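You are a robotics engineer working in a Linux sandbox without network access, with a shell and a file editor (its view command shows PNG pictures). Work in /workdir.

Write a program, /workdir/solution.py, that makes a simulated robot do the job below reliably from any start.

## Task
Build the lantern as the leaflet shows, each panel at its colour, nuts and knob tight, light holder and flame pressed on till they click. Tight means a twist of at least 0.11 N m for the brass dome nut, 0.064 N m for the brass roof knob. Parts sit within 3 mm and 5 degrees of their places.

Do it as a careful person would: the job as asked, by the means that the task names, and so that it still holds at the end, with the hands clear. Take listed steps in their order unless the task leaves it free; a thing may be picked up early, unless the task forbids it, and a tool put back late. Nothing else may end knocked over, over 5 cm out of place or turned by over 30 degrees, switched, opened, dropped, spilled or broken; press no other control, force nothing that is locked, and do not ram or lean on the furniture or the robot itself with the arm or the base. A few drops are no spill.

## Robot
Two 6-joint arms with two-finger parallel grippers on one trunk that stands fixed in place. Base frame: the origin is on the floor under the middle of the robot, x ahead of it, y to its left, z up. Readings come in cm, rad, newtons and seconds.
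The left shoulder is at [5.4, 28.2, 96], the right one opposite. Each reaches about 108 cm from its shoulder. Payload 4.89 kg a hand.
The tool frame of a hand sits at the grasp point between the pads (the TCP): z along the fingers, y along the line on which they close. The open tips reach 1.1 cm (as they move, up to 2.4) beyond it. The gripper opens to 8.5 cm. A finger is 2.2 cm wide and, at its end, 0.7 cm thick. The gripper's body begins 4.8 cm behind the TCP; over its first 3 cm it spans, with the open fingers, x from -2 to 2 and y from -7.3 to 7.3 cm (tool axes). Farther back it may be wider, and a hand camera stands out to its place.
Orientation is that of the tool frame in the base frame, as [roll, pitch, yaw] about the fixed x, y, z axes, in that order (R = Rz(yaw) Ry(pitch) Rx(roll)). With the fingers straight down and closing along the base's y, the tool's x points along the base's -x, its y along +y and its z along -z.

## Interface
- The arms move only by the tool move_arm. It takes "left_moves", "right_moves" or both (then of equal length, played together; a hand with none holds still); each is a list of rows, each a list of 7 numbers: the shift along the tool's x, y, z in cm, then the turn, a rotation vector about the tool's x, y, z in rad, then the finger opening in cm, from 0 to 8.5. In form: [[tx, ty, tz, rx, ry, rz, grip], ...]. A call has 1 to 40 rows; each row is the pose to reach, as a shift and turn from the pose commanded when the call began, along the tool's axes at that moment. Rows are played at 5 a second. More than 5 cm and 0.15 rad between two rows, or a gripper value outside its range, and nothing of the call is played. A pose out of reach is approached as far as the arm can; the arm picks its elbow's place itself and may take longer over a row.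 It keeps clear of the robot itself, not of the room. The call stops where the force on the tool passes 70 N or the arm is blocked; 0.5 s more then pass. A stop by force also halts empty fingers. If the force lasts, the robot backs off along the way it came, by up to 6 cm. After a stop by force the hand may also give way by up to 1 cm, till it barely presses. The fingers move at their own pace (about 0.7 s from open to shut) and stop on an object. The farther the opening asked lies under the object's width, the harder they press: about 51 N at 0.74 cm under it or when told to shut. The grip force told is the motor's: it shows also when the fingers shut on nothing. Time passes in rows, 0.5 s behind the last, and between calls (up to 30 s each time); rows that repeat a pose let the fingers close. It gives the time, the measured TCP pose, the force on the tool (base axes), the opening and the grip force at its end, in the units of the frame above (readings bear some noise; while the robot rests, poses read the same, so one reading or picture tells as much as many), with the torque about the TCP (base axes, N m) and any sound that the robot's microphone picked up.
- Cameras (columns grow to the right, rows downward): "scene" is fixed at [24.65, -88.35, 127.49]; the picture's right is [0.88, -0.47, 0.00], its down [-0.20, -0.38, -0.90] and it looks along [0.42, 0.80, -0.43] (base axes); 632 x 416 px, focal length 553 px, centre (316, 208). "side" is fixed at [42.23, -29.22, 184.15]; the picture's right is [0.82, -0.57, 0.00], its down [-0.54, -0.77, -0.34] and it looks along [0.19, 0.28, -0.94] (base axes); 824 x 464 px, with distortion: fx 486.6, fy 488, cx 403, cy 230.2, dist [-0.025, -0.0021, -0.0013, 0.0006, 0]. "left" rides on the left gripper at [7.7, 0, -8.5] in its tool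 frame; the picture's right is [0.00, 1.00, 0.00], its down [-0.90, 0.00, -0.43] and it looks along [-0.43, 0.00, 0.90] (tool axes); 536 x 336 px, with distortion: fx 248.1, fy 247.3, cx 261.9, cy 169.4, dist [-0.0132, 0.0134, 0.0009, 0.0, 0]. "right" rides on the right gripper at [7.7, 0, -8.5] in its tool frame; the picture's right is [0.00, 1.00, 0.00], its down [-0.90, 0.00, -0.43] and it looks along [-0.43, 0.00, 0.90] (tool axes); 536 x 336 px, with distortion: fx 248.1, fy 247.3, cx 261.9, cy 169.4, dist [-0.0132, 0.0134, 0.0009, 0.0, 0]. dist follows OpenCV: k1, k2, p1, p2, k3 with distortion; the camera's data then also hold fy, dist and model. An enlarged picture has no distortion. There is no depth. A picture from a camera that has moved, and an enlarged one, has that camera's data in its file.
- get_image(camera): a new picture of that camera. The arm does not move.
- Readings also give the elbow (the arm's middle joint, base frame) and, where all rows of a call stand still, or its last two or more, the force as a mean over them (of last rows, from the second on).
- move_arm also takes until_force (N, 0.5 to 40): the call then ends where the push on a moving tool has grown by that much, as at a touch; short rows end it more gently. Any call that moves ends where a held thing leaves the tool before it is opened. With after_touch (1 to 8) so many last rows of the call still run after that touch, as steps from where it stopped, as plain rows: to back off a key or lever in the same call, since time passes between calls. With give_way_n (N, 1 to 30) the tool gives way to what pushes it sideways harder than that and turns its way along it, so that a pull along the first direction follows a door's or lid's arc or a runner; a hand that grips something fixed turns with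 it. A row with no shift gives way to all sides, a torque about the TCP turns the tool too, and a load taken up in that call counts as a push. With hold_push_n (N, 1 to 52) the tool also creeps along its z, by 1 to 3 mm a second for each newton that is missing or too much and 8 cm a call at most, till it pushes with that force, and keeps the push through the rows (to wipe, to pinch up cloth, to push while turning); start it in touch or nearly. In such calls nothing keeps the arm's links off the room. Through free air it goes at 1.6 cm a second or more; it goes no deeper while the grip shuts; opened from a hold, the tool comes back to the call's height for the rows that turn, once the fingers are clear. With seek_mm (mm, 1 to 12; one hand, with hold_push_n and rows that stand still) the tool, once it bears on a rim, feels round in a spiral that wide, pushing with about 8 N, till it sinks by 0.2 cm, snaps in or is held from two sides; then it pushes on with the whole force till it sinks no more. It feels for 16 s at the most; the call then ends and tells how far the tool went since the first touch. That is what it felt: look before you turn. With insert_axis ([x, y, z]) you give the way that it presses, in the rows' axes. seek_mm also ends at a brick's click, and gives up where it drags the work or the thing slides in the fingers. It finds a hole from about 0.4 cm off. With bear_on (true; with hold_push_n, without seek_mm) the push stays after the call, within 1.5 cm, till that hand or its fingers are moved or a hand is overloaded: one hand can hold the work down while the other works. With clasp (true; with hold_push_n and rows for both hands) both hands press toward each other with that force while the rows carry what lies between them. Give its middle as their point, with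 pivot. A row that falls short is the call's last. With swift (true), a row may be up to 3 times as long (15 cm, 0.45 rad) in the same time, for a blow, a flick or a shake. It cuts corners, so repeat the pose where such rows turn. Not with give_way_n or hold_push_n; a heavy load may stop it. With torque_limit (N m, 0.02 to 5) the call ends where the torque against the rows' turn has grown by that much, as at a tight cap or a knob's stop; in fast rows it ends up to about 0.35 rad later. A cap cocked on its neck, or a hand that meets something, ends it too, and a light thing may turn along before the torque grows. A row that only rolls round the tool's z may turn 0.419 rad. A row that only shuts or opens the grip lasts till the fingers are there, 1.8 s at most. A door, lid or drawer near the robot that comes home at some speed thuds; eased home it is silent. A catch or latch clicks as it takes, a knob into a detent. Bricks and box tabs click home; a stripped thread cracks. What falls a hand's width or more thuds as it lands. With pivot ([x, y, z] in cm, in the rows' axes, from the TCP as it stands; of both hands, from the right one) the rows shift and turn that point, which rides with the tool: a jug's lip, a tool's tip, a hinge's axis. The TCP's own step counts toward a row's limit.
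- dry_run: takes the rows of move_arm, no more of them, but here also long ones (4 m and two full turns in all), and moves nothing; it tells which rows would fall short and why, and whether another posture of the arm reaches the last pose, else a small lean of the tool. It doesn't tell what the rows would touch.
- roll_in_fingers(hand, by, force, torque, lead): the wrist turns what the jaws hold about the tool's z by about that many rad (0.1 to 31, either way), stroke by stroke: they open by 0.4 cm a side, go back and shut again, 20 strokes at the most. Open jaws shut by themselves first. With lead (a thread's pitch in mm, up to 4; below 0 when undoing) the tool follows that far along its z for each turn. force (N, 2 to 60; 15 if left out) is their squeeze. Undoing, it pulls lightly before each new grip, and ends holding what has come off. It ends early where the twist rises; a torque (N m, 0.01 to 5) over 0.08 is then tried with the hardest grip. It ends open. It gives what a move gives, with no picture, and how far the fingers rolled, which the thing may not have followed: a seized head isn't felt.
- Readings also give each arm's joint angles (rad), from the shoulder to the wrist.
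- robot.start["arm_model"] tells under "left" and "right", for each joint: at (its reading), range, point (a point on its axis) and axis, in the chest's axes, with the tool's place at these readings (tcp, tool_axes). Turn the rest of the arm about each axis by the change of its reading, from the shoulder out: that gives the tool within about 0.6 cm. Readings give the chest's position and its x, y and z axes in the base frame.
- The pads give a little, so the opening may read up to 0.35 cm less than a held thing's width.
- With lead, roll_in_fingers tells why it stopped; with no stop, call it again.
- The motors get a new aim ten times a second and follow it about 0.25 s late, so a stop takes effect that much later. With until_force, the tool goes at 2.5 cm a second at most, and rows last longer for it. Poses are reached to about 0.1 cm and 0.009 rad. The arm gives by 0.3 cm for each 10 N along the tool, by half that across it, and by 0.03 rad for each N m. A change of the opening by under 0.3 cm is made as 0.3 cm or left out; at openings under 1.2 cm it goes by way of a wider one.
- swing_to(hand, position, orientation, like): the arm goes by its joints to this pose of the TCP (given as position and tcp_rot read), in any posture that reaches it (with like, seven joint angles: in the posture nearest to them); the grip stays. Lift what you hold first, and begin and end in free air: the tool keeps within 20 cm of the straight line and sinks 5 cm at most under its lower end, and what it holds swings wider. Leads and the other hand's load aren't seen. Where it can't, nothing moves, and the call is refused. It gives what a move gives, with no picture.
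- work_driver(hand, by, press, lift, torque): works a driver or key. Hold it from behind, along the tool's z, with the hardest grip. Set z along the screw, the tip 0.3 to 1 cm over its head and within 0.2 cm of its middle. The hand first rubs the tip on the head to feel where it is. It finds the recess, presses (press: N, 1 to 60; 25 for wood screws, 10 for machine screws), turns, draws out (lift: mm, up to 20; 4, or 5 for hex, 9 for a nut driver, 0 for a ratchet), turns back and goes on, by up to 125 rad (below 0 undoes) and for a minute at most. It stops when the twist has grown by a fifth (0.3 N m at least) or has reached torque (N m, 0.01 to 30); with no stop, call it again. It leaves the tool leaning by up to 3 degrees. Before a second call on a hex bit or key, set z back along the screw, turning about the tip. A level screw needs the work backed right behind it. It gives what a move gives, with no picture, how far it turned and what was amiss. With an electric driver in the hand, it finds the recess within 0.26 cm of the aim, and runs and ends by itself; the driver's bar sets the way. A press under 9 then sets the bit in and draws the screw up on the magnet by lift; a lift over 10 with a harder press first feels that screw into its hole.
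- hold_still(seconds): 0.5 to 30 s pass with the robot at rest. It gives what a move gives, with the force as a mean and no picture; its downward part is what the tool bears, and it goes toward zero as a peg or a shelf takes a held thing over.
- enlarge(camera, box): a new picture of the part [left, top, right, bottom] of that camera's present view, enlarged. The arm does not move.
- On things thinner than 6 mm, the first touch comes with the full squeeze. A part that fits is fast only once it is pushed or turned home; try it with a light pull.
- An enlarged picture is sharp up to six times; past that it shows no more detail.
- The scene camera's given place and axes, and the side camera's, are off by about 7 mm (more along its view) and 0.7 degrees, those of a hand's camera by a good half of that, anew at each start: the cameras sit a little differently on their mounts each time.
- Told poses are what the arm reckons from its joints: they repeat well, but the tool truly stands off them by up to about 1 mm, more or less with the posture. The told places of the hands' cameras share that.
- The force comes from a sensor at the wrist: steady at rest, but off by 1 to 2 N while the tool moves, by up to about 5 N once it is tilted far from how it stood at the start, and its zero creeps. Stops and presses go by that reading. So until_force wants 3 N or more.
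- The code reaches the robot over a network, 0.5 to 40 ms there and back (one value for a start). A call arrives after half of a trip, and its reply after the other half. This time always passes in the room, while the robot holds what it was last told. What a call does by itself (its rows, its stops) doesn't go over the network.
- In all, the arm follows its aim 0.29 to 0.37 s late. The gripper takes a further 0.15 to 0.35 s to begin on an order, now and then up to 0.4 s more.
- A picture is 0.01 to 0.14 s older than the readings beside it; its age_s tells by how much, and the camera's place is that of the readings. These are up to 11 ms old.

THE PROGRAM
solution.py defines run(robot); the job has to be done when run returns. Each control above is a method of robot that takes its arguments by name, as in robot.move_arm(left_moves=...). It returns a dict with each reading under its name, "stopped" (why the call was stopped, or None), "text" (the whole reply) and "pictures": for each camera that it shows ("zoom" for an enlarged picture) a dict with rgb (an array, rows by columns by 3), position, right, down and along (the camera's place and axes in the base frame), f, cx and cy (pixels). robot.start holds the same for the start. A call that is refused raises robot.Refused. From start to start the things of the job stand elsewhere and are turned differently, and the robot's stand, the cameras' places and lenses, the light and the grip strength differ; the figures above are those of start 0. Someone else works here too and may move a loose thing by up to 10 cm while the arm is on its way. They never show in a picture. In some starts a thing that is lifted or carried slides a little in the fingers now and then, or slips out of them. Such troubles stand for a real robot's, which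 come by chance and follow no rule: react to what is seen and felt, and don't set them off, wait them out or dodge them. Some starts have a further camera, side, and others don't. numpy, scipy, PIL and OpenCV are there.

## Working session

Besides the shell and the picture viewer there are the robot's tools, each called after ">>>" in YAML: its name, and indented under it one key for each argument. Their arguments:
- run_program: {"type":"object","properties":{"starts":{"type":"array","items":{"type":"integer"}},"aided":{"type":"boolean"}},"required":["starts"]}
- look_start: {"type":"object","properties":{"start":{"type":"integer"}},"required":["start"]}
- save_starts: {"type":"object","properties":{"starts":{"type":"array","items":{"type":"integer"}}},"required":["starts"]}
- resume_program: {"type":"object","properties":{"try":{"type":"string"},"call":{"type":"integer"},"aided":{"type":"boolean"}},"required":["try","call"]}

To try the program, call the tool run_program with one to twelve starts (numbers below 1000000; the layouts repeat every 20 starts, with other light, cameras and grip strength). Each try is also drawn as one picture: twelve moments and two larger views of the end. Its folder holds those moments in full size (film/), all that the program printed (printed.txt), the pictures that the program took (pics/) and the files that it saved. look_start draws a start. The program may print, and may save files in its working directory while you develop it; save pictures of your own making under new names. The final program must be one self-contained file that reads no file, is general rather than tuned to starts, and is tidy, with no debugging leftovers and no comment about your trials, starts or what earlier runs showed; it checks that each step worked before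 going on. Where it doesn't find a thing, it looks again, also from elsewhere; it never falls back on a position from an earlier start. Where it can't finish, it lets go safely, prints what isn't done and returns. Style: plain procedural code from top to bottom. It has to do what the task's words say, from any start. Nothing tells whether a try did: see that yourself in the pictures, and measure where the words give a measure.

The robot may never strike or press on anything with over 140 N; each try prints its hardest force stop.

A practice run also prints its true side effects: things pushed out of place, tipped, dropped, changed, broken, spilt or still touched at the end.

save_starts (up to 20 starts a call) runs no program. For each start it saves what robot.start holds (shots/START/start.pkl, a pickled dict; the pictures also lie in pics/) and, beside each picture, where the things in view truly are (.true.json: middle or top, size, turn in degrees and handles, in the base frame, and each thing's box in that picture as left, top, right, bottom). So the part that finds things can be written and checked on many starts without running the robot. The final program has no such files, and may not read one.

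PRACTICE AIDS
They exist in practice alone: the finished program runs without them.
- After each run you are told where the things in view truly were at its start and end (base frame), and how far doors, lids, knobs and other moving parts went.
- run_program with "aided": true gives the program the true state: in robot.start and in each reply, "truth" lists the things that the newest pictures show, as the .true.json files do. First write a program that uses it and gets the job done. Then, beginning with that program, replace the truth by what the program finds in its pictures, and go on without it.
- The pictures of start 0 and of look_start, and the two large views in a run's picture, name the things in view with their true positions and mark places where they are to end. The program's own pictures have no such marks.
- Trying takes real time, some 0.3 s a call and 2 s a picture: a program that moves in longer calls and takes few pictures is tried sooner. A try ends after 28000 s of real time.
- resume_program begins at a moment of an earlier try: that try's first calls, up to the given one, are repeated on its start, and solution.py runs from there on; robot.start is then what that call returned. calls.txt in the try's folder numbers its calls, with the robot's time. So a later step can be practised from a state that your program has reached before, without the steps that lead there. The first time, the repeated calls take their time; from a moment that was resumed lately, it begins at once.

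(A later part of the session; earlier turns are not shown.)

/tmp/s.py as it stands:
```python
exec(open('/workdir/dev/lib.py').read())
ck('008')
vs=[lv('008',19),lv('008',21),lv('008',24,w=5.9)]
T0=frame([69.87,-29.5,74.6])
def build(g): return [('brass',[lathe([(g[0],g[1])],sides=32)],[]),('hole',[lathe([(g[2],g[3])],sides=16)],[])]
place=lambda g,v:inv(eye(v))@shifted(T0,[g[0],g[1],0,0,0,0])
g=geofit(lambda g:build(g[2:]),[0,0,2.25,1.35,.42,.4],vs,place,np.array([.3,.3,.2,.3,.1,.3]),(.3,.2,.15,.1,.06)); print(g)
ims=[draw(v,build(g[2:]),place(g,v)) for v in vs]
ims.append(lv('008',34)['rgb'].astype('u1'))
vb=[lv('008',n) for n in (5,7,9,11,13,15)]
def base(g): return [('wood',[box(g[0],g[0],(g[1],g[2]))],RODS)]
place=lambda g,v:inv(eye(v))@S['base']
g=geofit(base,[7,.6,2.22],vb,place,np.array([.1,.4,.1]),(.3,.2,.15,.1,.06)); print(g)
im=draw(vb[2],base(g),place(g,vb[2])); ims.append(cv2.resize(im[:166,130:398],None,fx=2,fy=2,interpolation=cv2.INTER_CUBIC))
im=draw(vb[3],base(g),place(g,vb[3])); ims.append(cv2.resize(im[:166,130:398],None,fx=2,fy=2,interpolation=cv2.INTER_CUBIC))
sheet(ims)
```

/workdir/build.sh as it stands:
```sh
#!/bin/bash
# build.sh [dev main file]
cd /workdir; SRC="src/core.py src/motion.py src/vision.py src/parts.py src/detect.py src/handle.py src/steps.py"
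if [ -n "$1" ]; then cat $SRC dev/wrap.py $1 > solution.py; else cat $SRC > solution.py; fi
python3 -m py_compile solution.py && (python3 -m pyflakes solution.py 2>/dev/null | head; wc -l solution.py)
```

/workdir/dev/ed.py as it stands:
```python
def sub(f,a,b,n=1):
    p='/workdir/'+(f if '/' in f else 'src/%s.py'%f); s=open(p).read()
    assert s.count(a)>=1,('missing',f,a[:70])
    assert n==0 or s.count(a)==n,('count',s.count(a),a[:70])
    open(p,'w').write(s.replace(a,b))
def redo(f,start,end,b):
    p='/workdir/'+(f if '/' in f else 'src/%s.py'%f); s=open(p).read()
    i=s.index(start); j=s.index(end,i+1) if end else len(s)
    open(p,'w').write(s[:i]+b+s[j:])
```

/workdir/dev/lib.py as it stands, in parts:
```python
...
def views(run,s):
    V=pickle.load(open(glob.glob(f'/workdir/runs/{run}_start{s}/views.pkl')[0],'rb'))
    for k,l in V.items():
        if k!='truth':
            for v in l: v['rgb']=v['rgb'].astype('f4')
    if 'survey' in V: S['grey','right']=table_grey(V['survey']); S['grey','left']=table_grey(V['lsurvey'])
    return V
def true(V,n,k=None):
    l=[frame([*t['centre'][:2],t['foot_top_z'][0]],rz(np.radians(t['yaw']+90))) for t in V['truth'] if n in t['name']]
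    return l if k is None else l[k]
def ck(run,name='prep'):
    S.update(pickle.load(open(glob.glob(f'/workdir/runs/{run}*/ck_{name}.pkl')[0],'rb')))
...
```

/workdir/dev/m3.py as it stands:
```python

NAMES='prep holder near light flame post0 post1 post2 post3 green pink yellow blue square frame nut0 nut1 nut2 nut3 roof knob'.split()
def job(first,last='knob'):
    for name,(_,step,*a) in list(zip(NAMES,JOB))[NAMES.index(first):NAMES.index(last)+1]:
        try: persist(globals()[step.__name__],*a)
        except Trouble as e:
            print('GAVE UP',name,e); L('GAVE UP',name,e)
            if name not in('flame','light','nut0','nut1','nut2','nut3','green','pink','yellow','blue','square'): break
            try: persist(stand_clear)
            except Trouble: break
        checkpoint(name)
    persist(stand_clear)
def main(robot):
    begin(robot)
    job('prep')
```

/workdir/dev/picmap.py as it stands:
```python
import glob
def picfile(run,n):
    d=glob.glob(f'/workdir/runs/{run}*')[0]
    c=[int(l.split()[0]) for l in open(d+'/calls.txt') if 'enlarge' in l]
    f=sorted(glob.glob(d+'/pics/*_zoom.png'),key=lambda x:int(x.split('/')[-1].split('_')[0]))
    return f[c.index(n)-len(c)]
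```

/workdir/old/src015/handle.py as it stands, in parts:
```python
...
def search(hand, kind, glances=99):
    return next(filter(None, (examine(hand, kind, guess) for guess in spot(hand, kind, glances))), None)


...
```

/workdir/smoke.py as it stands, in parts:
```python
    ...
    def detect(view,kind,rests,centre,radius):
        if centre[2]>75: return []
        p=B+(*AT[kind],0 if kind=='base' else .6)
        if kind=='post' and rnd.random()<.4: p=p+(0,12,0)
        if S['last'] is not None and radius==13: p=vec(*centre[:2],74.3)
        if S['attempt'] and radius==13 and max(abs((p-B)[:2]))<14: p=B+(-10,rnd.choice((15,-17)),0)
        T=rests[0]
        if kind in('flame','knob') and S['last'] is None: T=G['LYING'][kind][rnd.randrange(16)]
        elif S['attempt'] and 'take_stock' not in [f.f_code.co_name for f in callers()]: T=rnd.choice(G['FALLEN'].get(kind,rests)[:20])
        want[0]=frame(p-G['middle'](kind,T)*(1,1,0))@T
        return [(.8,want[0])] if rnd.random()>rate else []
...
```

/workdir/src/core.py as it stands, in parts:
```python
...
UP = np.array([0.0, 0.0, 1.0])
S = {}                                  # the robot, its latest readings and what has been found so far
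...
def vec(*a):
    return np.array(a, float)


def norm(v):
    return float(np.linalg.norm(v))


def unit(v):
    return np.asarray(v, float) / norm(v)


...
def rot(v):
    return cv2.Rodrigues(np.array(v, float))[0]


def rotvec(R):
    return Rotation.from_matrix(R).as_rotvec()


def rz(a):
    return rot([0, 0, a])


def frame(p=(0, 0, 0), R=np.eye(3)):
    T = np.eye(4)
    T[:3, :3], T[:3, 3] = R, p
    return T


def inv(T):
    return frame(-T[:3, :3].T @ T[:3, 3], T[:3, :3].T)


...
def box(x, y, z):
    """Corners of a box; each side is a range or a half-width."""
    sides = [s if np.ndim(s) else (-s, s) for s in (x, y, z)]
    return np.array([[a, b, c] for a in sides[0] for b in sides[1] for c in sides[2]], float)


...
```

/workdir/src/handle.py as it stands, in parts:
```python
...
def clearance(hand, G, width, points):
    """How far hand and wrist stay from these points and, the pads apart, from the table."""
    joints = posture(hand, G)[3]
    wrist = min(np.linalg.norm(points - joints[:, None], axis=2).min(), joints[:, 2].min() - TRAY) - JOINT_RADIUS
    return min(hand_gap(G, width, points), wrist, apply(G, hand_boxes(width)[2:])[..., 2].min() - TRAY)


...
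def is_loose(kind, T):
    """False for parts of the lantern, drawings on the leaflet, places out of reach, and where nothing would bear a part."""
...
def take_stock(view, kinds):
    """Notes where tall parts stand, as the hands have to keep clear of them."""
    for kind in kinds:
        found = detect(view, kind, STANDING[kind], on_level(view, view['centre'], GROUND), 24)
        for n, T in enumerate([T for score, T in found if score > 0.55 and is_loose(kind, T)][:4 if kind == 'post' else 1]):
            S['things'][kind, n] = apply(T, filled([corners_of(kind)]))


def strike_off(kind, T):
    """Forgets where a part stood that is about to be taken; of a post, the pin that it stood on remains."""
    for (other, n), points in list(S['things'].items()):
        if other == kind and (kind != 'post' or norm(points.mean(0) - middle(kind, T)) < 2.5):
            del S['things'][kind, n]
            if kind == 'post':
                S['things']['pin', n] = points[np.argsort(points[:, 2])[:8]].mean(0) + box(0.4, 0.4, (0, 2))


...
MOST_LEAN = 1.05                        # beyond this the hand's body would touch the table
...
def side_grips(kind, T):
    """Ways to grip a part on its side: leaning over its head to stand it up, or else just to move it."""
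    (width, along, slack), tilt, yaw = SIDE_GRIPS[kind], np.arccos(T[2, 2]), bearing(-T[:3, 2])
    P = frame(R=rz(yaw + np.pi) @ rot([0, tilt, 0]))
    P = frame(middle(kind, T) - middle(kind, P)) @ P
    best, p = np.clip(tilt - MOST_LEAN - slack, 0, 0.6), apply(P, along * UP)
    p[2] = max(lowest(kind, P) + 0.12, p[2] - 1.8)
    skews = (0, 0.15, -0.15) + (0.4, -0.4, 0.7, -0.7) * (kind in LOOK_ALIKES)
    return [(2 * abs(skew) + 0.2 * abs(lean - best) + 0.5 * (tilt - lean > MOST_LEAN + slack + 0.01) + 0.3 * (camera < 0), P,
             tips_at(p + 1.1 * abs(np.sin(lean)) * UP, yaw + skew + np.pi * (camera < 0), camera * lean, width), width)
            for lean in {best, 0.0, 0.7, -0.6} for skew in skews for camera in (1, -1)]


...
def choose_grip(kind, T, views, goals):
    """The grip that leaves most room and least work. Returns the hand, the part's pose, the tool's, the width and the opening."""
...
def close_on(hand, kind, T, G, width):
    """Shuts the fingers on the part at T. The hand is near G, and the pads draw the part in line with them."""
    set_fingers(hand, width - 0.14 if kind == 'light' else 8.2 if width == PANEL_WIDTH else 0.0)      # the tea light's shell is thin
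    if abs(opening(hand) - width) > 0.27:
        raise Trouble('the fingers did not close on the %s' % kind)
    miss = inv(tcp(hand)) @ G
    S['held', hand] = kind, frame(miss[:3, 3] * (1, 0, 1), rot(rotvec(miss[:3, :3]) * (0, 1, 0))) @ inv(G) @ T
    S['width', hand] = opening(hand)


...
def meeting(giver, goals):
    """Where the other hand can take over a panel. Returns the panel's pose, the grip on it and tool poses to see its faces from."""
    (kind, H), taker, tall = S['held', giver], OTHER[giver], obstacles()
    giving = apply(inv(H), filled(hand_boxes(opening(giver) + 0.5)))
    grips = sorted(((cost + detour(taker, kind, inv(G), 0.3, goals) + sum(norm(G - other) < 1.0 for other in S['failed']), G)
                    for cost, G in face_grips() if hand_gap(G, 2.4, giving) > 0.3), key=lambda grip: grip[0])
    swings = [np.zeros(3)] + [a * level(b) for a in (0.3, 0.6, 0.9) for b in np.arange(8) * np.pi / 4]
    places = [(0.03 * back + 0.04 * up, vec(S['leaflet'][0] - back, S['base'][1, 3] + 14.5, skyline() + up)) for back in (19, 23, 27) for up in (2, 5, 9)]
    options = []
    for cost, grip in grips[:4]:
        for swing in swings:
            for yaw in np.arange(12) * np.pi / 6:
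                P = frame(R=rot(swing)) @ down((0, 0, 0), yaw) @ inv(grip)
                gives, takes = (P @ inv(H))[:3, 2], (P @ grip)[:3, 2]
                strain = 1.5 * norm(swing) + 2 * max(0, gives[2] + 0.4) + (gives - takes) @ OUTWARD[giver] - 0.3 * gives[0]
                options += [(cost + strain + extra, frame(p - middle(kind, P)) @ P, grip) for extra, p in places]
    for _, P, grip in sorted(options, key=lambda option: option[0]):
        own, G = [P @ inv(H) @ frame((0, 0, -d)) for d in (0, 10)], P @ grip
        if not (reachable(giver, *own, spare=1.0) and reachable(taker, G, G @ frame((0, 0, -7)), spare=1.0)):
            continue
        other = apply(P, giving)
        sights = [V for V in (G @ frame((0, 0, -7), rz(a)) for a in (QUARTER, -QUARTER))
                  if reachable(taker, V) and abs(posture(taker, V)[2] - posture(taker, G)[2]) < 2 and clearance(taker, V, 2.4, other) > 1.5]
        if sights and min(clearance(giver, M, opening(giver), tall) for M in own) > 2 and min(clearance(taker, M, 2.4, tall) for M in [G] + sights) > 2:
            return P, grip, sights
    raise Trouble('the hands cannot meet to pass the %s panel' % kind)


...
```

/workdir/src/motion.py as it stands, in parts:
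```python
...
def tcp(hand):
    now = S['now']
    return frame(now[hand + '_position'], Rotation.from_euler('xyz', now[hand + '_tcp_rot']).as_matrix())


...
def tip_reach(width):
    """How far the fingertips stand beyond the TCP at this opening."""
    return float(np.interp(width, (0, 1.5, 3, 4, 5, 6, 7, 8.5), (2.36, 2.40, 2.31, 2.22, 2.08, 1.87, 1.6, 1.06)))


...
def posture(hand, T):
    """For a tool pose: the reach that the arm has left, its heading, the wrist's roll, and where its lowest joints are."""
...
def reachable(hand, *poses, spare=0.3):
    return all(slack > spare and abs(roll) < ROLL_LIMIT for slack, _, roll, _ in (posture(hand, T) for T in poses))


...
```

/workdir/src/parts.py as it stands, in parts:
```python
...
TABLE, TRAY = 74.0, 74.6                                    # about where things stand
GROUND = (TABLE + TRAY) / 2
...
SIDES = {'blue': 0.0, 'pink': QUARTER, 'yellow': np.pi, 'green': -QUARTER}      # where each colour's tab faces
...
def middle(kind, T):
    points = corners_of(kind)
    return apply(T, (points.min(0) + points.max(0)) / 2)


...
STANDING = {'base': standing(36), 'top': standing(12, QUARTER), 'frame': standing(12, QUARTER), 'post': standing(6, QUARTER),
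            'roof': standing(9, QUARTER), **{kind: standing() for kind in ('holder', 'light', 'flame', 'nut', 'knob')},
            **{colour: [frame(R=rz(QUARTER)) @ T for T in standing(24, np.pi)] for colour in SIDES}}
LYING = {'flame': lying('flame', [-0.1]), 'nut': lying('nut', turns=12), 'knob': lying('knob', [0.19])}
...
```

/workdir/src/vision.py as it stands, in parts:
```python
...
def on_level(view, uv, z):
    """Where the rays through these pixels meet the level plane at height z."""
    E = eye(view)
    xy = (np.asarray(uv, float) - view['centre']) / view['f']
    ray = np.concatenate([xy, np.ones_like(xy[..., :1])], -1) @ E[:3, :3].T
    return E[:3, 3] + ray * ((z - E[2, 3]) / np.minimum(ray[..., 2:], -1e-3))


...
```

```bash
cd /workdir && python3 - <<'EOF'
exec(open('/workdir/dev/ed.py').read())
sub('handle',"""                  if reachable(taker, V) and abs(posture(taker, V)[2] - posture(taker, G)[2]) < 2 and clearance(taker, V, 2.4, other) > 1.5]""",
"""                  if V[:3, 0] @ own[0][:3, 2] > -0.5 and reachable(taker, V) and abs(posture(taker, V)[2] - posture(taker, G)[2]) < 2
                  and clearance(taker, V, 2.4, other) > 1.5]""")
sub('handle',"0.5 * (tilt - lean > MOST_LEAN","1.2 * (tilt - lean > MOST_LEAN")
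sub('./smoke.py',"T=rests[0]\n","T=rests[12 if kind in G['SIDES'] else 0]\n")
EOF
./build.sh dev/m3.py; time python3 smoke.py 0.01 6 | grep -v "not run"; python3 smoke.py 0.02 3 >/tmp/o.txt;  grep -v "not run" /tmp/o.txt; python3 - <<'EOF'
import re
L=open('/tmp/smoke/log.txt').read().split('\n')
for l in L:
    if re.search('!! put|grip |meeting|-> free|GAVE',l): print(re.sub(' +',' ',l)[:170])
EOF
```

```text
1835 solution.py
GAVE UP post1 the post does not come to sit right in the hand
calls 1512 cpu 23 real 23
GAVE UP post2 the post does not come to sit right in the hand
calls 1518 cpu 45 real 22
calls 922 cpu 52 real 7
GAVE UP post0 the post does not come to sit right in the hand
calls 1370 cpu 71 real 20
calls 946 cpu 78 real 7
GAVE UP post2 the post does not come to sit right in the hand
calls 1507 cpu 98 real 20
GAVE UP post1 the post slipped out of the fingers
calls 1102 cpu 15 real 15
GAVE UP post0 the post does not come to sit right in the hand
calls 1123 cpu 30 real 15
GAVE UP post0 the post does not come to sit right in the hand
calls 1481 cpu 50 real 20
 46 45.0 grip right [ 68. -28. 77.05] z [ 0. 0. -1.] x [-1. 0. 0.] w 4.5 5.9
 50 50.0 !! put_holder something is in the way of the fingers at the holder
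 70 69.0 grip right [ 68. -28. 76.75] z [ 0. 0. -1.] x [-0.71 -0.71 0. ] w 4.5 5.9
 110 109.0 grip right [ 69. -37. 77.84] z [ 0. 0. -1.] x [-0.97 0.26 0. ] w 3.8 5.199999999999999
 150 149.0 grip right [ 72.29 -44.71 77.32] z [ 0.52 0.22 -0.83] x [0.76 0.32 0.56] w 1.28 2.6799999999999997
 166 165.0 -> free_place [ 65.3 -60. 75.25] yaw -178.5 tilt 90.0
 183 182.0 grip right [ 64. -60. 76.99] z [ 0. 0. -1.] x [-0.87 0.5 0. ] w 1.28 2.6799999999999997
 230 229.0 grip right [64. 25. 84.76] z [ 0. 0. -1.] x [-1. 0. 0.] w 2.2 3.6
 234 234.0 !! put_post something is in the way of the fingers at the post
 255 254.0 grip right [59. 24.77 76.93] z [ 0.64 0.1 -0.76] x [-0.76 -0.11 -0.64] w 2.2 3.6
 266 265.0 -> free_place [ 60. -42.9 74.76] yaw -180.0 tilt 8.6
 283 282.0 grip right [ 56.22 -44.75 77.01] z [ 0.4 0.29 -0.87] x [-0.7 -0.51 -0.5 ] w 2.2 3.6
 294 293.0 -> free_place [ 60. -42. 74.6] yaw -180.0 tilt 0.0
 311 310.0 grip right [ 60. -46.67 77.01] z [ 0. 0.5 -0.87] x [-0. -0.87 -0.5 ] w 2.2 3.6
 322 321.0 -> free_place [ 60. -42. 74.6] yaw -180.0 tilt 0.0
 339 338.0 grip right [ 60. -46.67 77.01] z [ 0. 0.5 -0.87] x [-0. -0.87 -0.5 ] w 2.2 3.6
 350 349.0 -> free_place [ 60. -42. 74.6] yaw -180.0 tilt 0.0
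 360 360.0 !! put_post the post does not come to sit right in the hand
 382 381.0 grip right [ 63.3 -45.3 77.01] z [-0.35 0.35 -0.87] x [ 0.61 -0.61 -0.5 ] w 2.2 3.6
 393 392.0 -> free_place [ 60. -42. 74.6] yaw -180.0 tilt 0.0
 410 409.0 grip right [ 55.33 -42. 77.01] z [ 0.5 0. -0.87] x [-0.87 0. -0.5 ] w 2.2 3.6
 421 420.0 -> free_place [ 60. -42. 74.6] yaw -180.0 tilt 0.0
 438 437.0 grip right [ 63.78 -44.75 77.01] z [-0.4 0.29 -0.87] x [ 0.7 -0.51 -0.5 ] w 2.2 3.6
 449 448.0 -> free_place [ 60. -42. 74.6] yaw -180.0 tilt 0.0
 466 465.0 grip right [ 55.38 -41.27 77.01] z [ 0.49 -0.08 -0.87] x [-0.86 0.14 -0.5 ] w 2.2 3.6
 477 476.0 -> free_place [ 60. -42. 74.6] yaw -180.0 tilt 0.0
 487 487.0 !! put_post the post does not come to sit right in the hand
 509 508.0 grip right [ 59.27 -46.62 77.01] z [ 0.08 0.49 -0.87] x [-0.14 -0.86 -0.5 ] w 2.2 3.6
 520 519.0 -> free_place [ 60. -42. 74.6] yaw -180.0 tilt 0.0
 537 536.0 grip right [ 63.3 -45.3 77.01] z [-0.35 0.35 -0.87] x [ 0.61 -0.61 -0.5 ] w 2.2 3.6
 548 547.0 -> free_place [ 60. -42. 74.6] yaw -180.0 tilt 0.0
 565 564.0 grip right [ 62.75 -45.78 77.01] z [-0.29 0.4 -0.87] x [ 0.51 -0.7 -0.5 ] w 2.2 3.6
 576 575.0 -> free_place [ 60. -42. 74.6] yaw -180.0 tilt 0.0
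 593 592.0 grip right [ 56.22 -44.75 77.01] z [ 0.4 0.29 -0.87] x [-0.7 -0.51 -0.5 ] w 2.2 3.6
 604 603.0 -> free_place [ 60. -42. 74.6] yaw -180.0 tilt 0.0
 614 614.0 !! put_post the post does not come to sit right in the hand
 636 635.0 grip right [ 55.38 -42.73 77.01] z [ 0.49 0.08 -0.87] x [-0.86 -0.14 -0.5 ] w 2.2 3.6
 647 646.0 -> free_place [ 60. -42. 74.6] yaw -180.0 tilt 0.0
 664 663.0 grip right [ 62.75 -45.78 77.01] z [-0.29 0.4 -0.87] x [ 0.51 -0.7 -0.5 ] w 2.2 3.6
 675 674.0 -> free_place [ 60. -42. 74.6] yaw -180.0 tilt 0.0
 692 691.0 grip right [ 63.3 -45.3 77.01] z [-0.35 0.35 -0.87] x [ 0.61 -0.61 -0.5 ] w 2.2 3.6
 703 702.0 -> free_place [ 60. -42. 74.6] yaw -180.0 tilt 0.0
 720 719.0 grip right [ 62.12 -46.16 77.01] z [-0.23 0.44 -0.87] x [ 0.39 -0.77 -0.5 ] w 2.2 3.6
 725 725.0 !! put_post something is in the way of the fingers at the post
 746 745.0 grip right [ 60.73 -46.62 77.01] z [-0.08 0.49 -0.87] x [ 0.14 -0.86 -0.5 ] w 2.2 3.6
 757 756.0 -> free_place [ 60. -42. 74.6] yaw 180.0 tilt 0.0
 774 773.0 grip right [ 60.73 -46.62 77.01] z [-0.08 0.49 -0.87] x [ 0.14 -0.86 -0.5 ] w 2.2 3.6
 785 784.0 -> free_place [ 60. -42. 74.6] yaw 180.0 tilt 0.0
 802 801.0 grip right [ 57.88 -46.16 77.01] z [ 0.23 0.44 -0.87] x [-0.39 -0.77 -0.5 ] w 2.2 3.6
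 813 812.0 -> free_place [ 60. -42. 74.6] yaw -180.0 tilt 0.0
 830 829.0 grip right [ 56.22 -44.75 77.01] z [ 0.4 0.29 -0.87] x [-0.7 -0.51 -0.5 ] w 2.2 3.6
 841 840.0 -> free_place [ 60. -42. 74.6] yaw -180.0 tilt 0.0
 851 851.0 !! put_post the post does not come to sit right in the hand
 873 872.0 grip right [ 60.73 -46.62 77.01] z [-0.08 0.49 -0.87] x [ 0.14 -0.86 -0.5 ] w 2.2 3.6
 884 883.0 -> free_place [ 60. -42. 74.6] yaw 180.0 tilt 0.0
 901 900.0 grip right [ 58.56 -46.44 77.01] z [ 0.15 0.47 -0.87] x [-0.27 -0.82 -0.5 ] w 2.2 3.6
 912 911.0 -> free_place [ 60. -42. 74.6] yaw -180.0 tilt 0.0
 913 913.0 !! put_post the post slipped out of the fingers
 934 933.0 grip right [ 60. -46.67 77.01] z [ 0. 0.5 -0.87] x [-0. -0.87 -0.5 ] w 2.2 3.6
 945 944.0 -> free_place [ 60. -42. 74.6] yaw -180.0 tilt 0.0
 962 961.0 grip right [ 55.33 -42. 77.01] z [ 0.5 0. -0.87] x [-0.87 0. -0.5 ] w 2.2 3.6
 969 969.0 !! put_post the post slipped out of the fingers
 990 989.0 grip right [ 58.56 -37.56 77.01] z [ 0.15 -0.47 -0.87] x [-0.27 0.82 -0.5 ] w 2.2 3.6
1001 1000.0 -> free_place [ 60. -42. 74.6] yaw 180.0 tilt 0.0
1018 1017.0 grip right [ 57.25 -38.22 77.01] z [ 0.29 -0.4 -0.87] x [-0.51 0.7 -0.5 ] w 2.2 3.6
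1029 1028.0 -> free_place [ 60. -42. 74.6] yaw 180.0 tilt 0.0
1046 1045.0 grip right [ 55.56 -43.44 77.01] z [ 0.47 0.15 -0.87] x [-0.82 -0.27 -0.5 ] w 2.2 3.6
1057 1056.0 -> free_place [ 60. -42. 74.6] yaw -180.0 tilt 0.0
1074 1073.0 grip right [ 64.62 -41.27 77.01] z [-0.49 -0.08 -0.87] x [ 0.86 0.14 -0.5 ] w 2.2 3.6
1087 1086.0 -> free_place [ 60. -42. 74.6] yaw 180.0 tilt 0.0
1092 1092.0 !! put_post the post slipped out of the fingers
1114 1113.0 grip right [ 57.88 -37.84 77.01] z [ 0.23 -0.44 -0.87] x [-0.39 0.77 -0.5 ] w 2.2 3.6
1125 1124.0 -> free_place [ 60. -42. 74.6] yaw -180.0 tilt 0.0
1142 1141.0 grip right [ 58.56 -37.56 77.01] z [ 0.15 -0.47 -0.87] x [-0.27 0.82 -0.5 ] w 2.2 3.6
1153 1152.0 -> free_place [ 60. -42. 74.6] yaw 180.0 tilt 0.0
1170 1169.0 grip right [ 63.78 -44.75 77.01] z [-0.4 0.29 -0.87] x [ 0.7 -0.51 -0.5 ] w 2.2 3.6
1181 1180.0 -> free_place [ 60. -42. 74.6] yaw -180.0 tilt 0.0
1198 1197.0 grip right [ 64.62 -41.27 77.01] z [-0.49 -0.08 -0.87] x [ 0.86 0.14 -0.5 ] w 2.2 3.6
1211 1210.0 -> free_place [ 60. -42. 74.6] yaw 180.0 tilt 0.0
1221 1221.0 !! put_post the post does not come to sit right in the hand
1243 1242.0 grip right [ 55.84 -44.12 77.01] z [ 0.44 0.23 -0.87] x [-0.77 -0.39 -0.5 ] w 2.2 3.6
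1254 1253.0 -> free_place [ 60. -42. 74.6] yaw 180.0 tilt 0.0
1271 1270.0 grip right [ 64.62 -42.73 77.01] z [-0.49 0.08 -0.87] x [-0.86 0.14 0.5 ] w 2.2 3.6
1282 1281.0 -> free_place [ 60. -52. 74.6] yaw -0.0 tilt 0.0
1299 1298.0 grip right [ 60.73 -56.62 77.01] z [-0.08 0.49 -0.87] x [ 0.14 -0.86 -0.5 ] w 2.2 3.6
1310 1309.0 -> free_place [ 60. -42. 74.6] yaw 180.0 tilt 0.0
1327 1326.0 grip right [ 64.62 -41.27 77.01] z [-0.49 -0.08 -0.87] x [ 0.86 0.14 -0.5 ] w 2.2 3.6
1340 1339.0 -> free_place [ 60. -42. 74.6] yaw 180.0 tilt 0.0
1350 1350.0 !! put_post the post does not come to sit right in the hand
1372 1371.0 grip right [ 57.25 -38.22 77.01] z [ 0.29 -0.4 -0.87] x [-0.51 0.7 -0.5 ] w 2.2 3.6
1383 1382.0 -> free_place [ 60. -42. 74.6] yaw 180.0 tilt 0.0
1400 1399.0 grip right [ 57.88 -37.84 77.01] z [ 0.23 -0.44 -0.87] x [-0.39 0.77 -0.5 ] w 2.2 3.6
1411 1410.0 -> free_place [ 60. -42. 74.6] yaw -180.0 tilt 0.0
1428 1427.0 grip right [ 64.62 -41.27 77.01] z [-0.49 -0.08 -0.87] x [ 0.86 0.14 -0.5 ] w 2.2 3.6
1441 1440.0 -> free_place [ 60. -42. 74.6] yaw 180.0 tilt 0.0
1458 1457.0 grip right [ 55.84 -44.12 77.01] z [ 0.44 0.23 -0.87] x [-0.77 -0.39 -0.5 ] w 2.2 3.6
1469 1468.0 -> free_place [ 60. -42. 74.6] yaw 180.0 tilt 0.0
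1479 1479.0 !! put_post the post does not come to sit right in the hand
1479 1479.0 GAVE UP post0 the post does not come to sit right in the hand
real	1m38.468s
user	1m37.550s
sys	0m0.256s
```

```bash
cd /workdir && python3 - <<'EOF'
exec(open('/workdir/dev/ed.py').read())
sub('handle',"""    miss = inv(tcp(hand)) @ G
    S['held', hand] = kind, frame(miss[:3, 3] * (1, 0, 1), rot(rotvec(miss[:3, :3]) * (0, 1, 0))) @ inv(G) @ T
""","""    miss, H, tips = inv(tcp(hand)) @ G, inv(G) @ T, frame(tip_reach(width) * UP)
    H = tips @ frame(R=rot(np.arcsin(H[1, 2]) * unit(np.cross((0, 1, 0), H[:3, 2])))) @ inv(tips) @ H
    S['held', hand] = kind, frame(miss[:3, 3] * (1, 0, 1), rot(rotvec(miss[:3, :3]) * (0, 1, 0))) @ H
""")
sub('handle',"1.2 * (tilt - lean > MOST_LEAN + slack + 0.01) + 0.3 * (camera < 0), P,","1.2 * (tilt - lean > MOST_LEAN + slack + 0.01 or camera < 0 and kind != 'post'), P,")
sub('./smoke.py',"        want[0]=frame(","        if S['last'] is not None and radius==13 and G['lowest'](kind,S['last'])<75: T=frame(R=S['last'][:3,:3]); T=G['raised'](T,-G['lowest'](kind,T))\n        want[0]=frame(")
EOF
cat > /tmp/t1.py <<'EOF'
import os
os.environ['PARTS']='core motion vision parts detect handle steps'
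exec(open('/workdir/dev/lib.py').read())
ck('015_start6'); S.update(things={},failed=[],attempt=0,done=[],built=[])
print(S['base'][:3,3])
room=lambda *a:(lambda p:np.ones(len(p)))
for yaw in np.arange(0,6.28,.52):
    T=frame((74,-42,74.6),rz(yaw))@LYING['flame'][0]
    h,P,G,w,g=choose_grip('flame',T,[0],[S['base']])
    print('%.1f'%yaw,h,(inv(G)@P)[:3,2],G[:3,2],G[:3,0])
# skew removal
H=frame(R=rot([0.3,2.0,0.2])); R=rot(np.arcsin(H[1,2])*unit(np.cross((0,1,0),H[:3,2]))); print(H[:3,2],R@H[:3,2])
EOF
python3 /tmp/t1.py
```

```text
[ 80.986 -12.524  74.121]
0.0 right [ 0.939  0.149 -0.311] [-0.404 -0.061 -0.913] [ 0.903  0.136 -0.408]
0.5 right [ 0.949  0.    -0.315] [-0.354 -0.203 -0.913] [ 0.792  0.454 -0.408]
1.0 right [ 0.949  0.    -0.315] [-0.207 -0.352 -0.913] [ 0.462  0.787 -0.408]
1.6 right [ 0.949  0.    -0.315] [-0.004 -0.408 -0.913] [ 0.01   0.913 -0.408]
2.1 right [ 0.949  0.    -0.315] [ 0.199 -0.357 -0.913] [-0.445  0.797 -0.408]
2.6 right [ 0.949 -0.    -0.315] [ 0.35  -0.211 -0.913] [-0.782  0.471 -0.408]
3.1 right [ 0.949 -0.    -0.315] [ 0.408 -0.009 -0.913] [-0.913  0.02  -0.408]
3.6 right [ 0.949 -0.    -0.315] [ 0.359  0.195 -0.913] [-0.802 -0.436 -0.408]
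4.2 right [ 0.949 -0.    -0.315] [ 0.214  0.348 -0.913] [-0.479 -0.777 -0.408]
4.7 right [ 0.949 -0.    -0.315] [ 0.013  0.408 -0.913] [-0.03  -0.912 -0.408]
5.2 right [ 0.949  0.    -0.315] [-0.191  0.361 -0.913] [ 0.428 -0.806 -0.408]
5.7 right [ 0.949  0.    -0.315] [-0.345  0.218 -0.913] [ 0.772 -0.487 -0.408]
6.2 right [ 0.939  0.149 -0.311] [-0.406 -0.044 -0.913] [ 0.908  0.097 -0.408]
[ 0.902  0.008 -0.431] [ 0.902  0.    -0.431]
```

```bash
cd /workdir && python3 - <<'EOF'
exec(open('/workdir/dev/ed.py').read())
sub('handle',"points[np.argsort(points[:, 2])[:8]].mean(0) + box(0.4, 0.4, (0, 2))","vec(*points.mean(0)[:2], TRAY) + box(0.4, 0.4, (0, 2))")
EOF
./build.sh dev/m3.py; (python3 smoke.py 0.01 6 | grep -v "not run") &
cat > /tmp/t2.py <<'EOF'
import os,time
os.environ['PARTS']='core motion vision parts detect handle steps'
exec(open('/workdir/dev/lib.py').read())
S.update(things={},failed=[],attempt=0,done=[],built=[])
for s in (0,1,6,11,13,17):
    V=views('006',s); out=[]
    for key,kinds in (('lsurvey',['post',*SIDES]),('survey',['base','holder','light','flame','frame','nut','roof','knob'])):
        v=V[key][0]; v.setdefault('fingers',[])
        for kind in kinds:
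            t=time.time(); r=detect(v,kind,STANDING[kind]+LYING.get(kind,[]),on_level(v,v['centre'],GROUND),26)
            tr=[T[:2,3] for T in true(V,{'light':'tea light'}.get(kind,kind))]
            out.append(kind+':'+','.join('%.2f%s'%(sc,'' if not tr else '(%.1f)'%min(norm(middle(kind,T)[:2]-p) for p in tr)) for sc,T in r[:5 if kind in('post','nut') else 2]))
    print(s,' '.join(out))
EOF
python3 /tmp/t2.py; wait
```

```text
1836 solution.py
calls 1012 cpu 8 real 8
calls 980 cpu 16 real 8
calls 921 cpu 23 real 7
calls 1199 cpu 34 real 11
calls 891 cpu 41 real 7
calls 1059 cpu 50 real 9
0 post:0.88(1.5),0.84(1.2),0.81(1.7),0.80(1.7),0.51(23.0) blue:0.69(1.4) pink:0.74(0.9) yellow:0.84(1.4),0.32(4.2) green:0.85(1.1) base:0.74(0.3) holder:0.88,0.45 light:0.85(0.6),0.53(33.6) flame:0.70,0.68 frame:0.78(1.1),0.53(22.3) nut:0.83(0.4),0.76(0.5),0.74(0.3),0.72(0.4),0.64(38.2) roof:0.71(0.3),0.49(42.8) knob:0.74,0.58
1 post:0.84(0.6),0.81(0.8),0.80(0.6),0.54(0.6),0.43(26.4) blue:0.47(0.4) pink:0.70(0.8) yellow:0.68(0.4) green:0.84(0.4) base:0.78(0.6) holder:0.84,0.33 light:0.82(1.3),0.49(24.4) flame: frame:0.50(20.6),0.37(35.1) nut:0.80(1.0),0.76(0.7),0.74(0.7),0.65(17.5),0.64(15.0) roof:0.48(48.8),0.42(57.6) knob:0.63,0.61
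6 post:0.79(1.1),0.75(0.9),0.74(1.1),0.70(0.9),0.40(18.5) blue:0.71(1.7) pink:0.80(0.9) yellow:0.72(1.0),0.31(3.1) green:0.69(0.5) base:0.76(0.6) holder:0.84 light:0.80(0.4),0.45(23.7) flame:0.81,0.65 frame:0.71(0.9),0.55(19.4) nut:0.83(0.5),0.82(0.3),0.80(0.4),0.78(0.4),0.62(18.1) roof:0.56(45.6),0.50(35.3) knob:0.61,0.53
11 post:0.79(0.8),0.79(0.6),0.78(0.2),0.75(0.2),0.53(23.0) blue:0.80(1.1) pink:0.87(1.2),0.35(4.4) yellow:0.85(0.4),0.31(4.4) green:0.52(0.4) base:0.82(0.8) holder:0.92,0.47 light:0.84(1.0),0.53(33.3) flame:0.80,0.71 frame:0.79(1.6),0.58(18.4) nut:0.83(0.9),0.81(0.8),0.80(0.8),0.76(12.4),0.70(0.9) roof:0.66(0.9),0.43(16.2) knob:0.86,0.75
13 post:0.85(0.2),0.80(0.3),0.78(0.2),0.73(0.8),0.56(26.9) blue:0.59(0.3),0.43(3.1) pink:0.72(1.1) yellow:0.86(0.4) green:0.73(1.4) base:0.78(0.3) holder:0.89,0.48 light:0.84(0.5),0.51(37.8) flame:0.76,0.71 frame:0.82(1.2),0.58(21.4) nut:0.70(9.7),0.69(0.2),0.66(0.2),0.65(0.2),0.64(41.9) roof:0.79(0.2),0.42(17.8) knob:0.76,0.74
17 post:0.76(1.6),0.73(0.6),0.72(1.3),0.62(1.3),0.48(35.3) blue:0.72(2.6) pink:0.88(1.4),0.25(5.0) yellow:0.71(1.1) green:0.75(1.0) base:0.73(0.5) holder:0.80,0.26 light:0.50(30.7),0.42(49.7) flame:0.36 frame:0.53(22.3),0.33(35.6) nut:0.71(0.1),0.67(0.2),0.65(16.9),0.64(14.4),0.50(9.9) roof:0.58(51.3),0.49(40.4) knob:0.62,0.61
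```

```bash
cd /workdir && python3 - <<'EOF'
exec(open('/workdir/dev/ed.py').read())
sub('handle',"if score > 0.55 and is_loose(kind, T)][:4","if score > (0.6 if kind == 'roof' else 0.45) and is_loose(kind, T)][:4")
EOF
ls runs/017_start13 | grep -v jpg; cat dev/x1.py; cat dev/picmap.py
```

```text
calls.txt
film
film.png
log.txt
pics
printed.txt
res.txt
solution.py

def flat_pose(colour,near):
    RESTS[colour]=[frame(R=rz(a))@frame((0,0,.15),rot([0,QUARTER,0])) for a in np.arange(12)*np.pi/12]
    p=vec(near[0],near[1],TABLE)
    views=look_twice('left',p,[(p,10.5)])
    ms=match(views[-1],colour,rests_at(colour,p),6)
    share,T=measure(colour,max(ms,key=lambda m:m[0])[1],views,ASKEW,(1.2,)+COARSE)
    c=middle(colour,T); w=T[:3,1]*np.sign(T[1,1]); L('FLAT',c,'width dir %.1f'%np.degrees(bearing(w)),'normal',T[:3,0])
    return c,bearing(w)
def fingerA(p,ahead,tilt,w):
    R=rz(ahead-QUARTER)@rot([tilt,0,0])@down((0,0,0))[:3,:3]
    return frame(p,R)@frame((0,w/2,-tip_reach(w)))
def st(tag): L(tag,tcp('left')[:3,3],'F',force('left').round(1),'w',opening('left'),S['now']['left_gripper_force'])
def pop(c,ah,top):
    d=level(ah); a=vec(*c[:2],TABLE)-d*4.3
    travel('left',fingerA(a-.5*d+2*UP,ah,.07,8.5),grip=8.5)
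    lower('left',2.6,3.0,.15); z=apply(tcp('left'),(0,-4.25,tip_reach(8.5)))[2]; st('touch %.2f'%z)
    a[2]=z+.06
    go('left',fingerA(a-.5*d,ah,.07,8.5)); go('left',fingerA(a+.2*d,ah,.07,8.5),step=.1); st('pushed')
    go('left',fingerA(a+.2*d+.1*UP,ah,0.025,8.5),turn=.01); st('level')
    play('left',[fingerA(a+.2*d-.05*UP,ah,t,8.5) for t in (.02,.015,.01,.005,0,0)]); st('level2')
    for f in (10,20,30,45)[:top]:
        play('left',[S['aim','left']]*8,hold_push_n=f); st('press %d'%f); L('  rot',rotvec(tcp('left')[:3,:3]@fingerA(a,ah,0,8.5)[:3,:3].T))
    look('left',c,7); ease('left'); st('eased')
    set_fingers('left',8.2); st('closed')
    go('left',raised(S['aim','left'],1.0)); st('lifted'); look('left',c,7); L('TRUE',tr('green'))
    lower('left',1.0); set_fingers('left',8.5); go('left',fingerA(a+2*UP,ah,0.0,8.5)); look('left',c,7); L('TRUE',tr('green'))
def corner(c,ah):
    d,e=level(ah),level(ah+QUARTER); k=vec(*c[:2],TABLE)-d*4.3+e*5.95; inward=unit(d-e)
    yaw=wrap(bearing(inward),np.pi)
    G=tips_at(k+inward*2.6,yaw,0,7.5)
    travel('left',raised(G,2),grip=8.5); lower('left',2.6,3.0,.15); go('left',raised(S['aim','left'],1.05))
    for w in (6.5,5.5,4.5,3.5,2.5): set_fingers('left',w); st('corner %.1f'%w)
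    look('left',c,7); go('left',raised(S['aim','left'],1.0)); look('left',c,7); L('TRUE',tr('green')); lower('left',1.0);
    go('left',raised(S['aim','left'],1.2),grip=8.5)
def drag(c,ah,goal,ah2):
    G=tips_at(vec(*c[:2],TABLE+.3),ah,0,6)
    travel('left',raised(G,2),grip=6.0); lower('left',2.6,3.0,.15); A=S['aim','left']
    B=down(vec(*goal[:2],A[2,3]),ah2)
    play('left',[A]*3+between('left',A,B,.4,.04)+[B]*2,hold_push_n=6); st('dragged'); L('  goal',goal,np.degrees(ah2))
    ease('left'); go('left',raised(S['aim','left'],2))
def tipup(c,ah,pre):
    d=level(ah); a=vec(*c[:2],TABLE)-d*4.3; w=4.5; t=.12; P=(0,-w/2,tip_reach(w))
    travel('left',fingerA(a-.6*d+2*UP,ah,t,w),grip=w)
    lower('left',2.6,3.0,.15); z=apply(tcp('left'),P)[2]; st('touch %.2f'%z); a[2]=z+.05
    go('left',fingerA(a-.6*d,ah,t,w))
    r=play('left',[fingerA(a+s*d,ah,t,w) for s in np.arange(-.4,7.4,.2)],until_force=4); st('shoved')
    a=apply(tcp('left'),P); look('left',a+4*d,7); L('TRUE',tr('green'))
    def arc(al): return fingerA(a+d*(8.6*(1-np.cos(al))-.3*np.sin(al)+pre)+UP*8.6*np.sin(al),ah,t*(1-al),w)
    for k in range(4):
        play('left',[arc(al) for al in np.linspace(k*.23,k*.23+.23,7)]); st('arc %d'%k); look('left',a+6*d+3*UP,7); L('TRUE',tr('green'))
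    top=apply(tcp('left'),P); end=vec(*(a+d*8.1)[:2],a[2]+6.3)
    play('left',[fingerA(top+(end-top)*s,ah,0,w) for s in np.linspace(.1,1,14)],until_force=12); st('erect'); look('left',end,7); L('TRUE',tr('green'))
    for w2 in (3.5,2.5,1.5):
        S['grip','left']=w2; play('left',[fingerA(end,ah,0,w2)]*3)
    S['grip','left']=0; play('left',[fingerA(end,ah,0,.3)]*4); st('closed')
    go('left',raised(S['aim','left'],4)); look('left',end,7); L('TRUE',tr('green')); st('lifted')
def main(robot):
    b=quick_start(robot)
    v=int(b['centre'][0]*10+.5)%3; L('variant',v)
    T,views=locate('left','green'); take('left','green',facing_robot(T),views)
    P=frame(S['base'][:3,3]+(-9,13.5,1.0),rot([0,.3,0])@rz(np.pi))
    travel('left',P@inv(S['held','left'][1])); lower('left',1.5); let_go('left',3); go('left',S['aim','left']@frame((0,0,-7)))
    c=P[:3,3]+(6,0,0)
    for f in (lambda c,ah:pop(c,ah,4),corner,lambda c,ah:drag(c,ah,S['base'][:3,3]+(-6,13,0),QUARTER+.15),lambda c,ah:tipup(c,ah,(.08,.16,.25)[v])):
        try:
            c,ah=flat_pose('green',c); f(c,ah)
        except (Trouble,robot.Refused) as e: L('!!',e); S['aim','left']=tcp('left')
import glob
def picfile(run,n):
    d=glob.glob(f'/workdir/runs/{run}*')[0]
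    c=[int(l.split()[0]) for l in open(d+'/calls.txt') if 'enlarge' in l]
    f=sorted(glob.glob(d+'/pics/*_zoom.png'),key=lambda x:int(x.split('/')[-1].split('_')[0]))
    return f[c.index(n)-len(c)]
```

```bash
cd /workdir && ./build.sh dev/m3.py && python3 smoke.py 0.01 2 | grep -v "not run"
```

```text
1836 solution.py
calls 1012 cpu 8 real 8
calls 980 cpu 16 real 8
```

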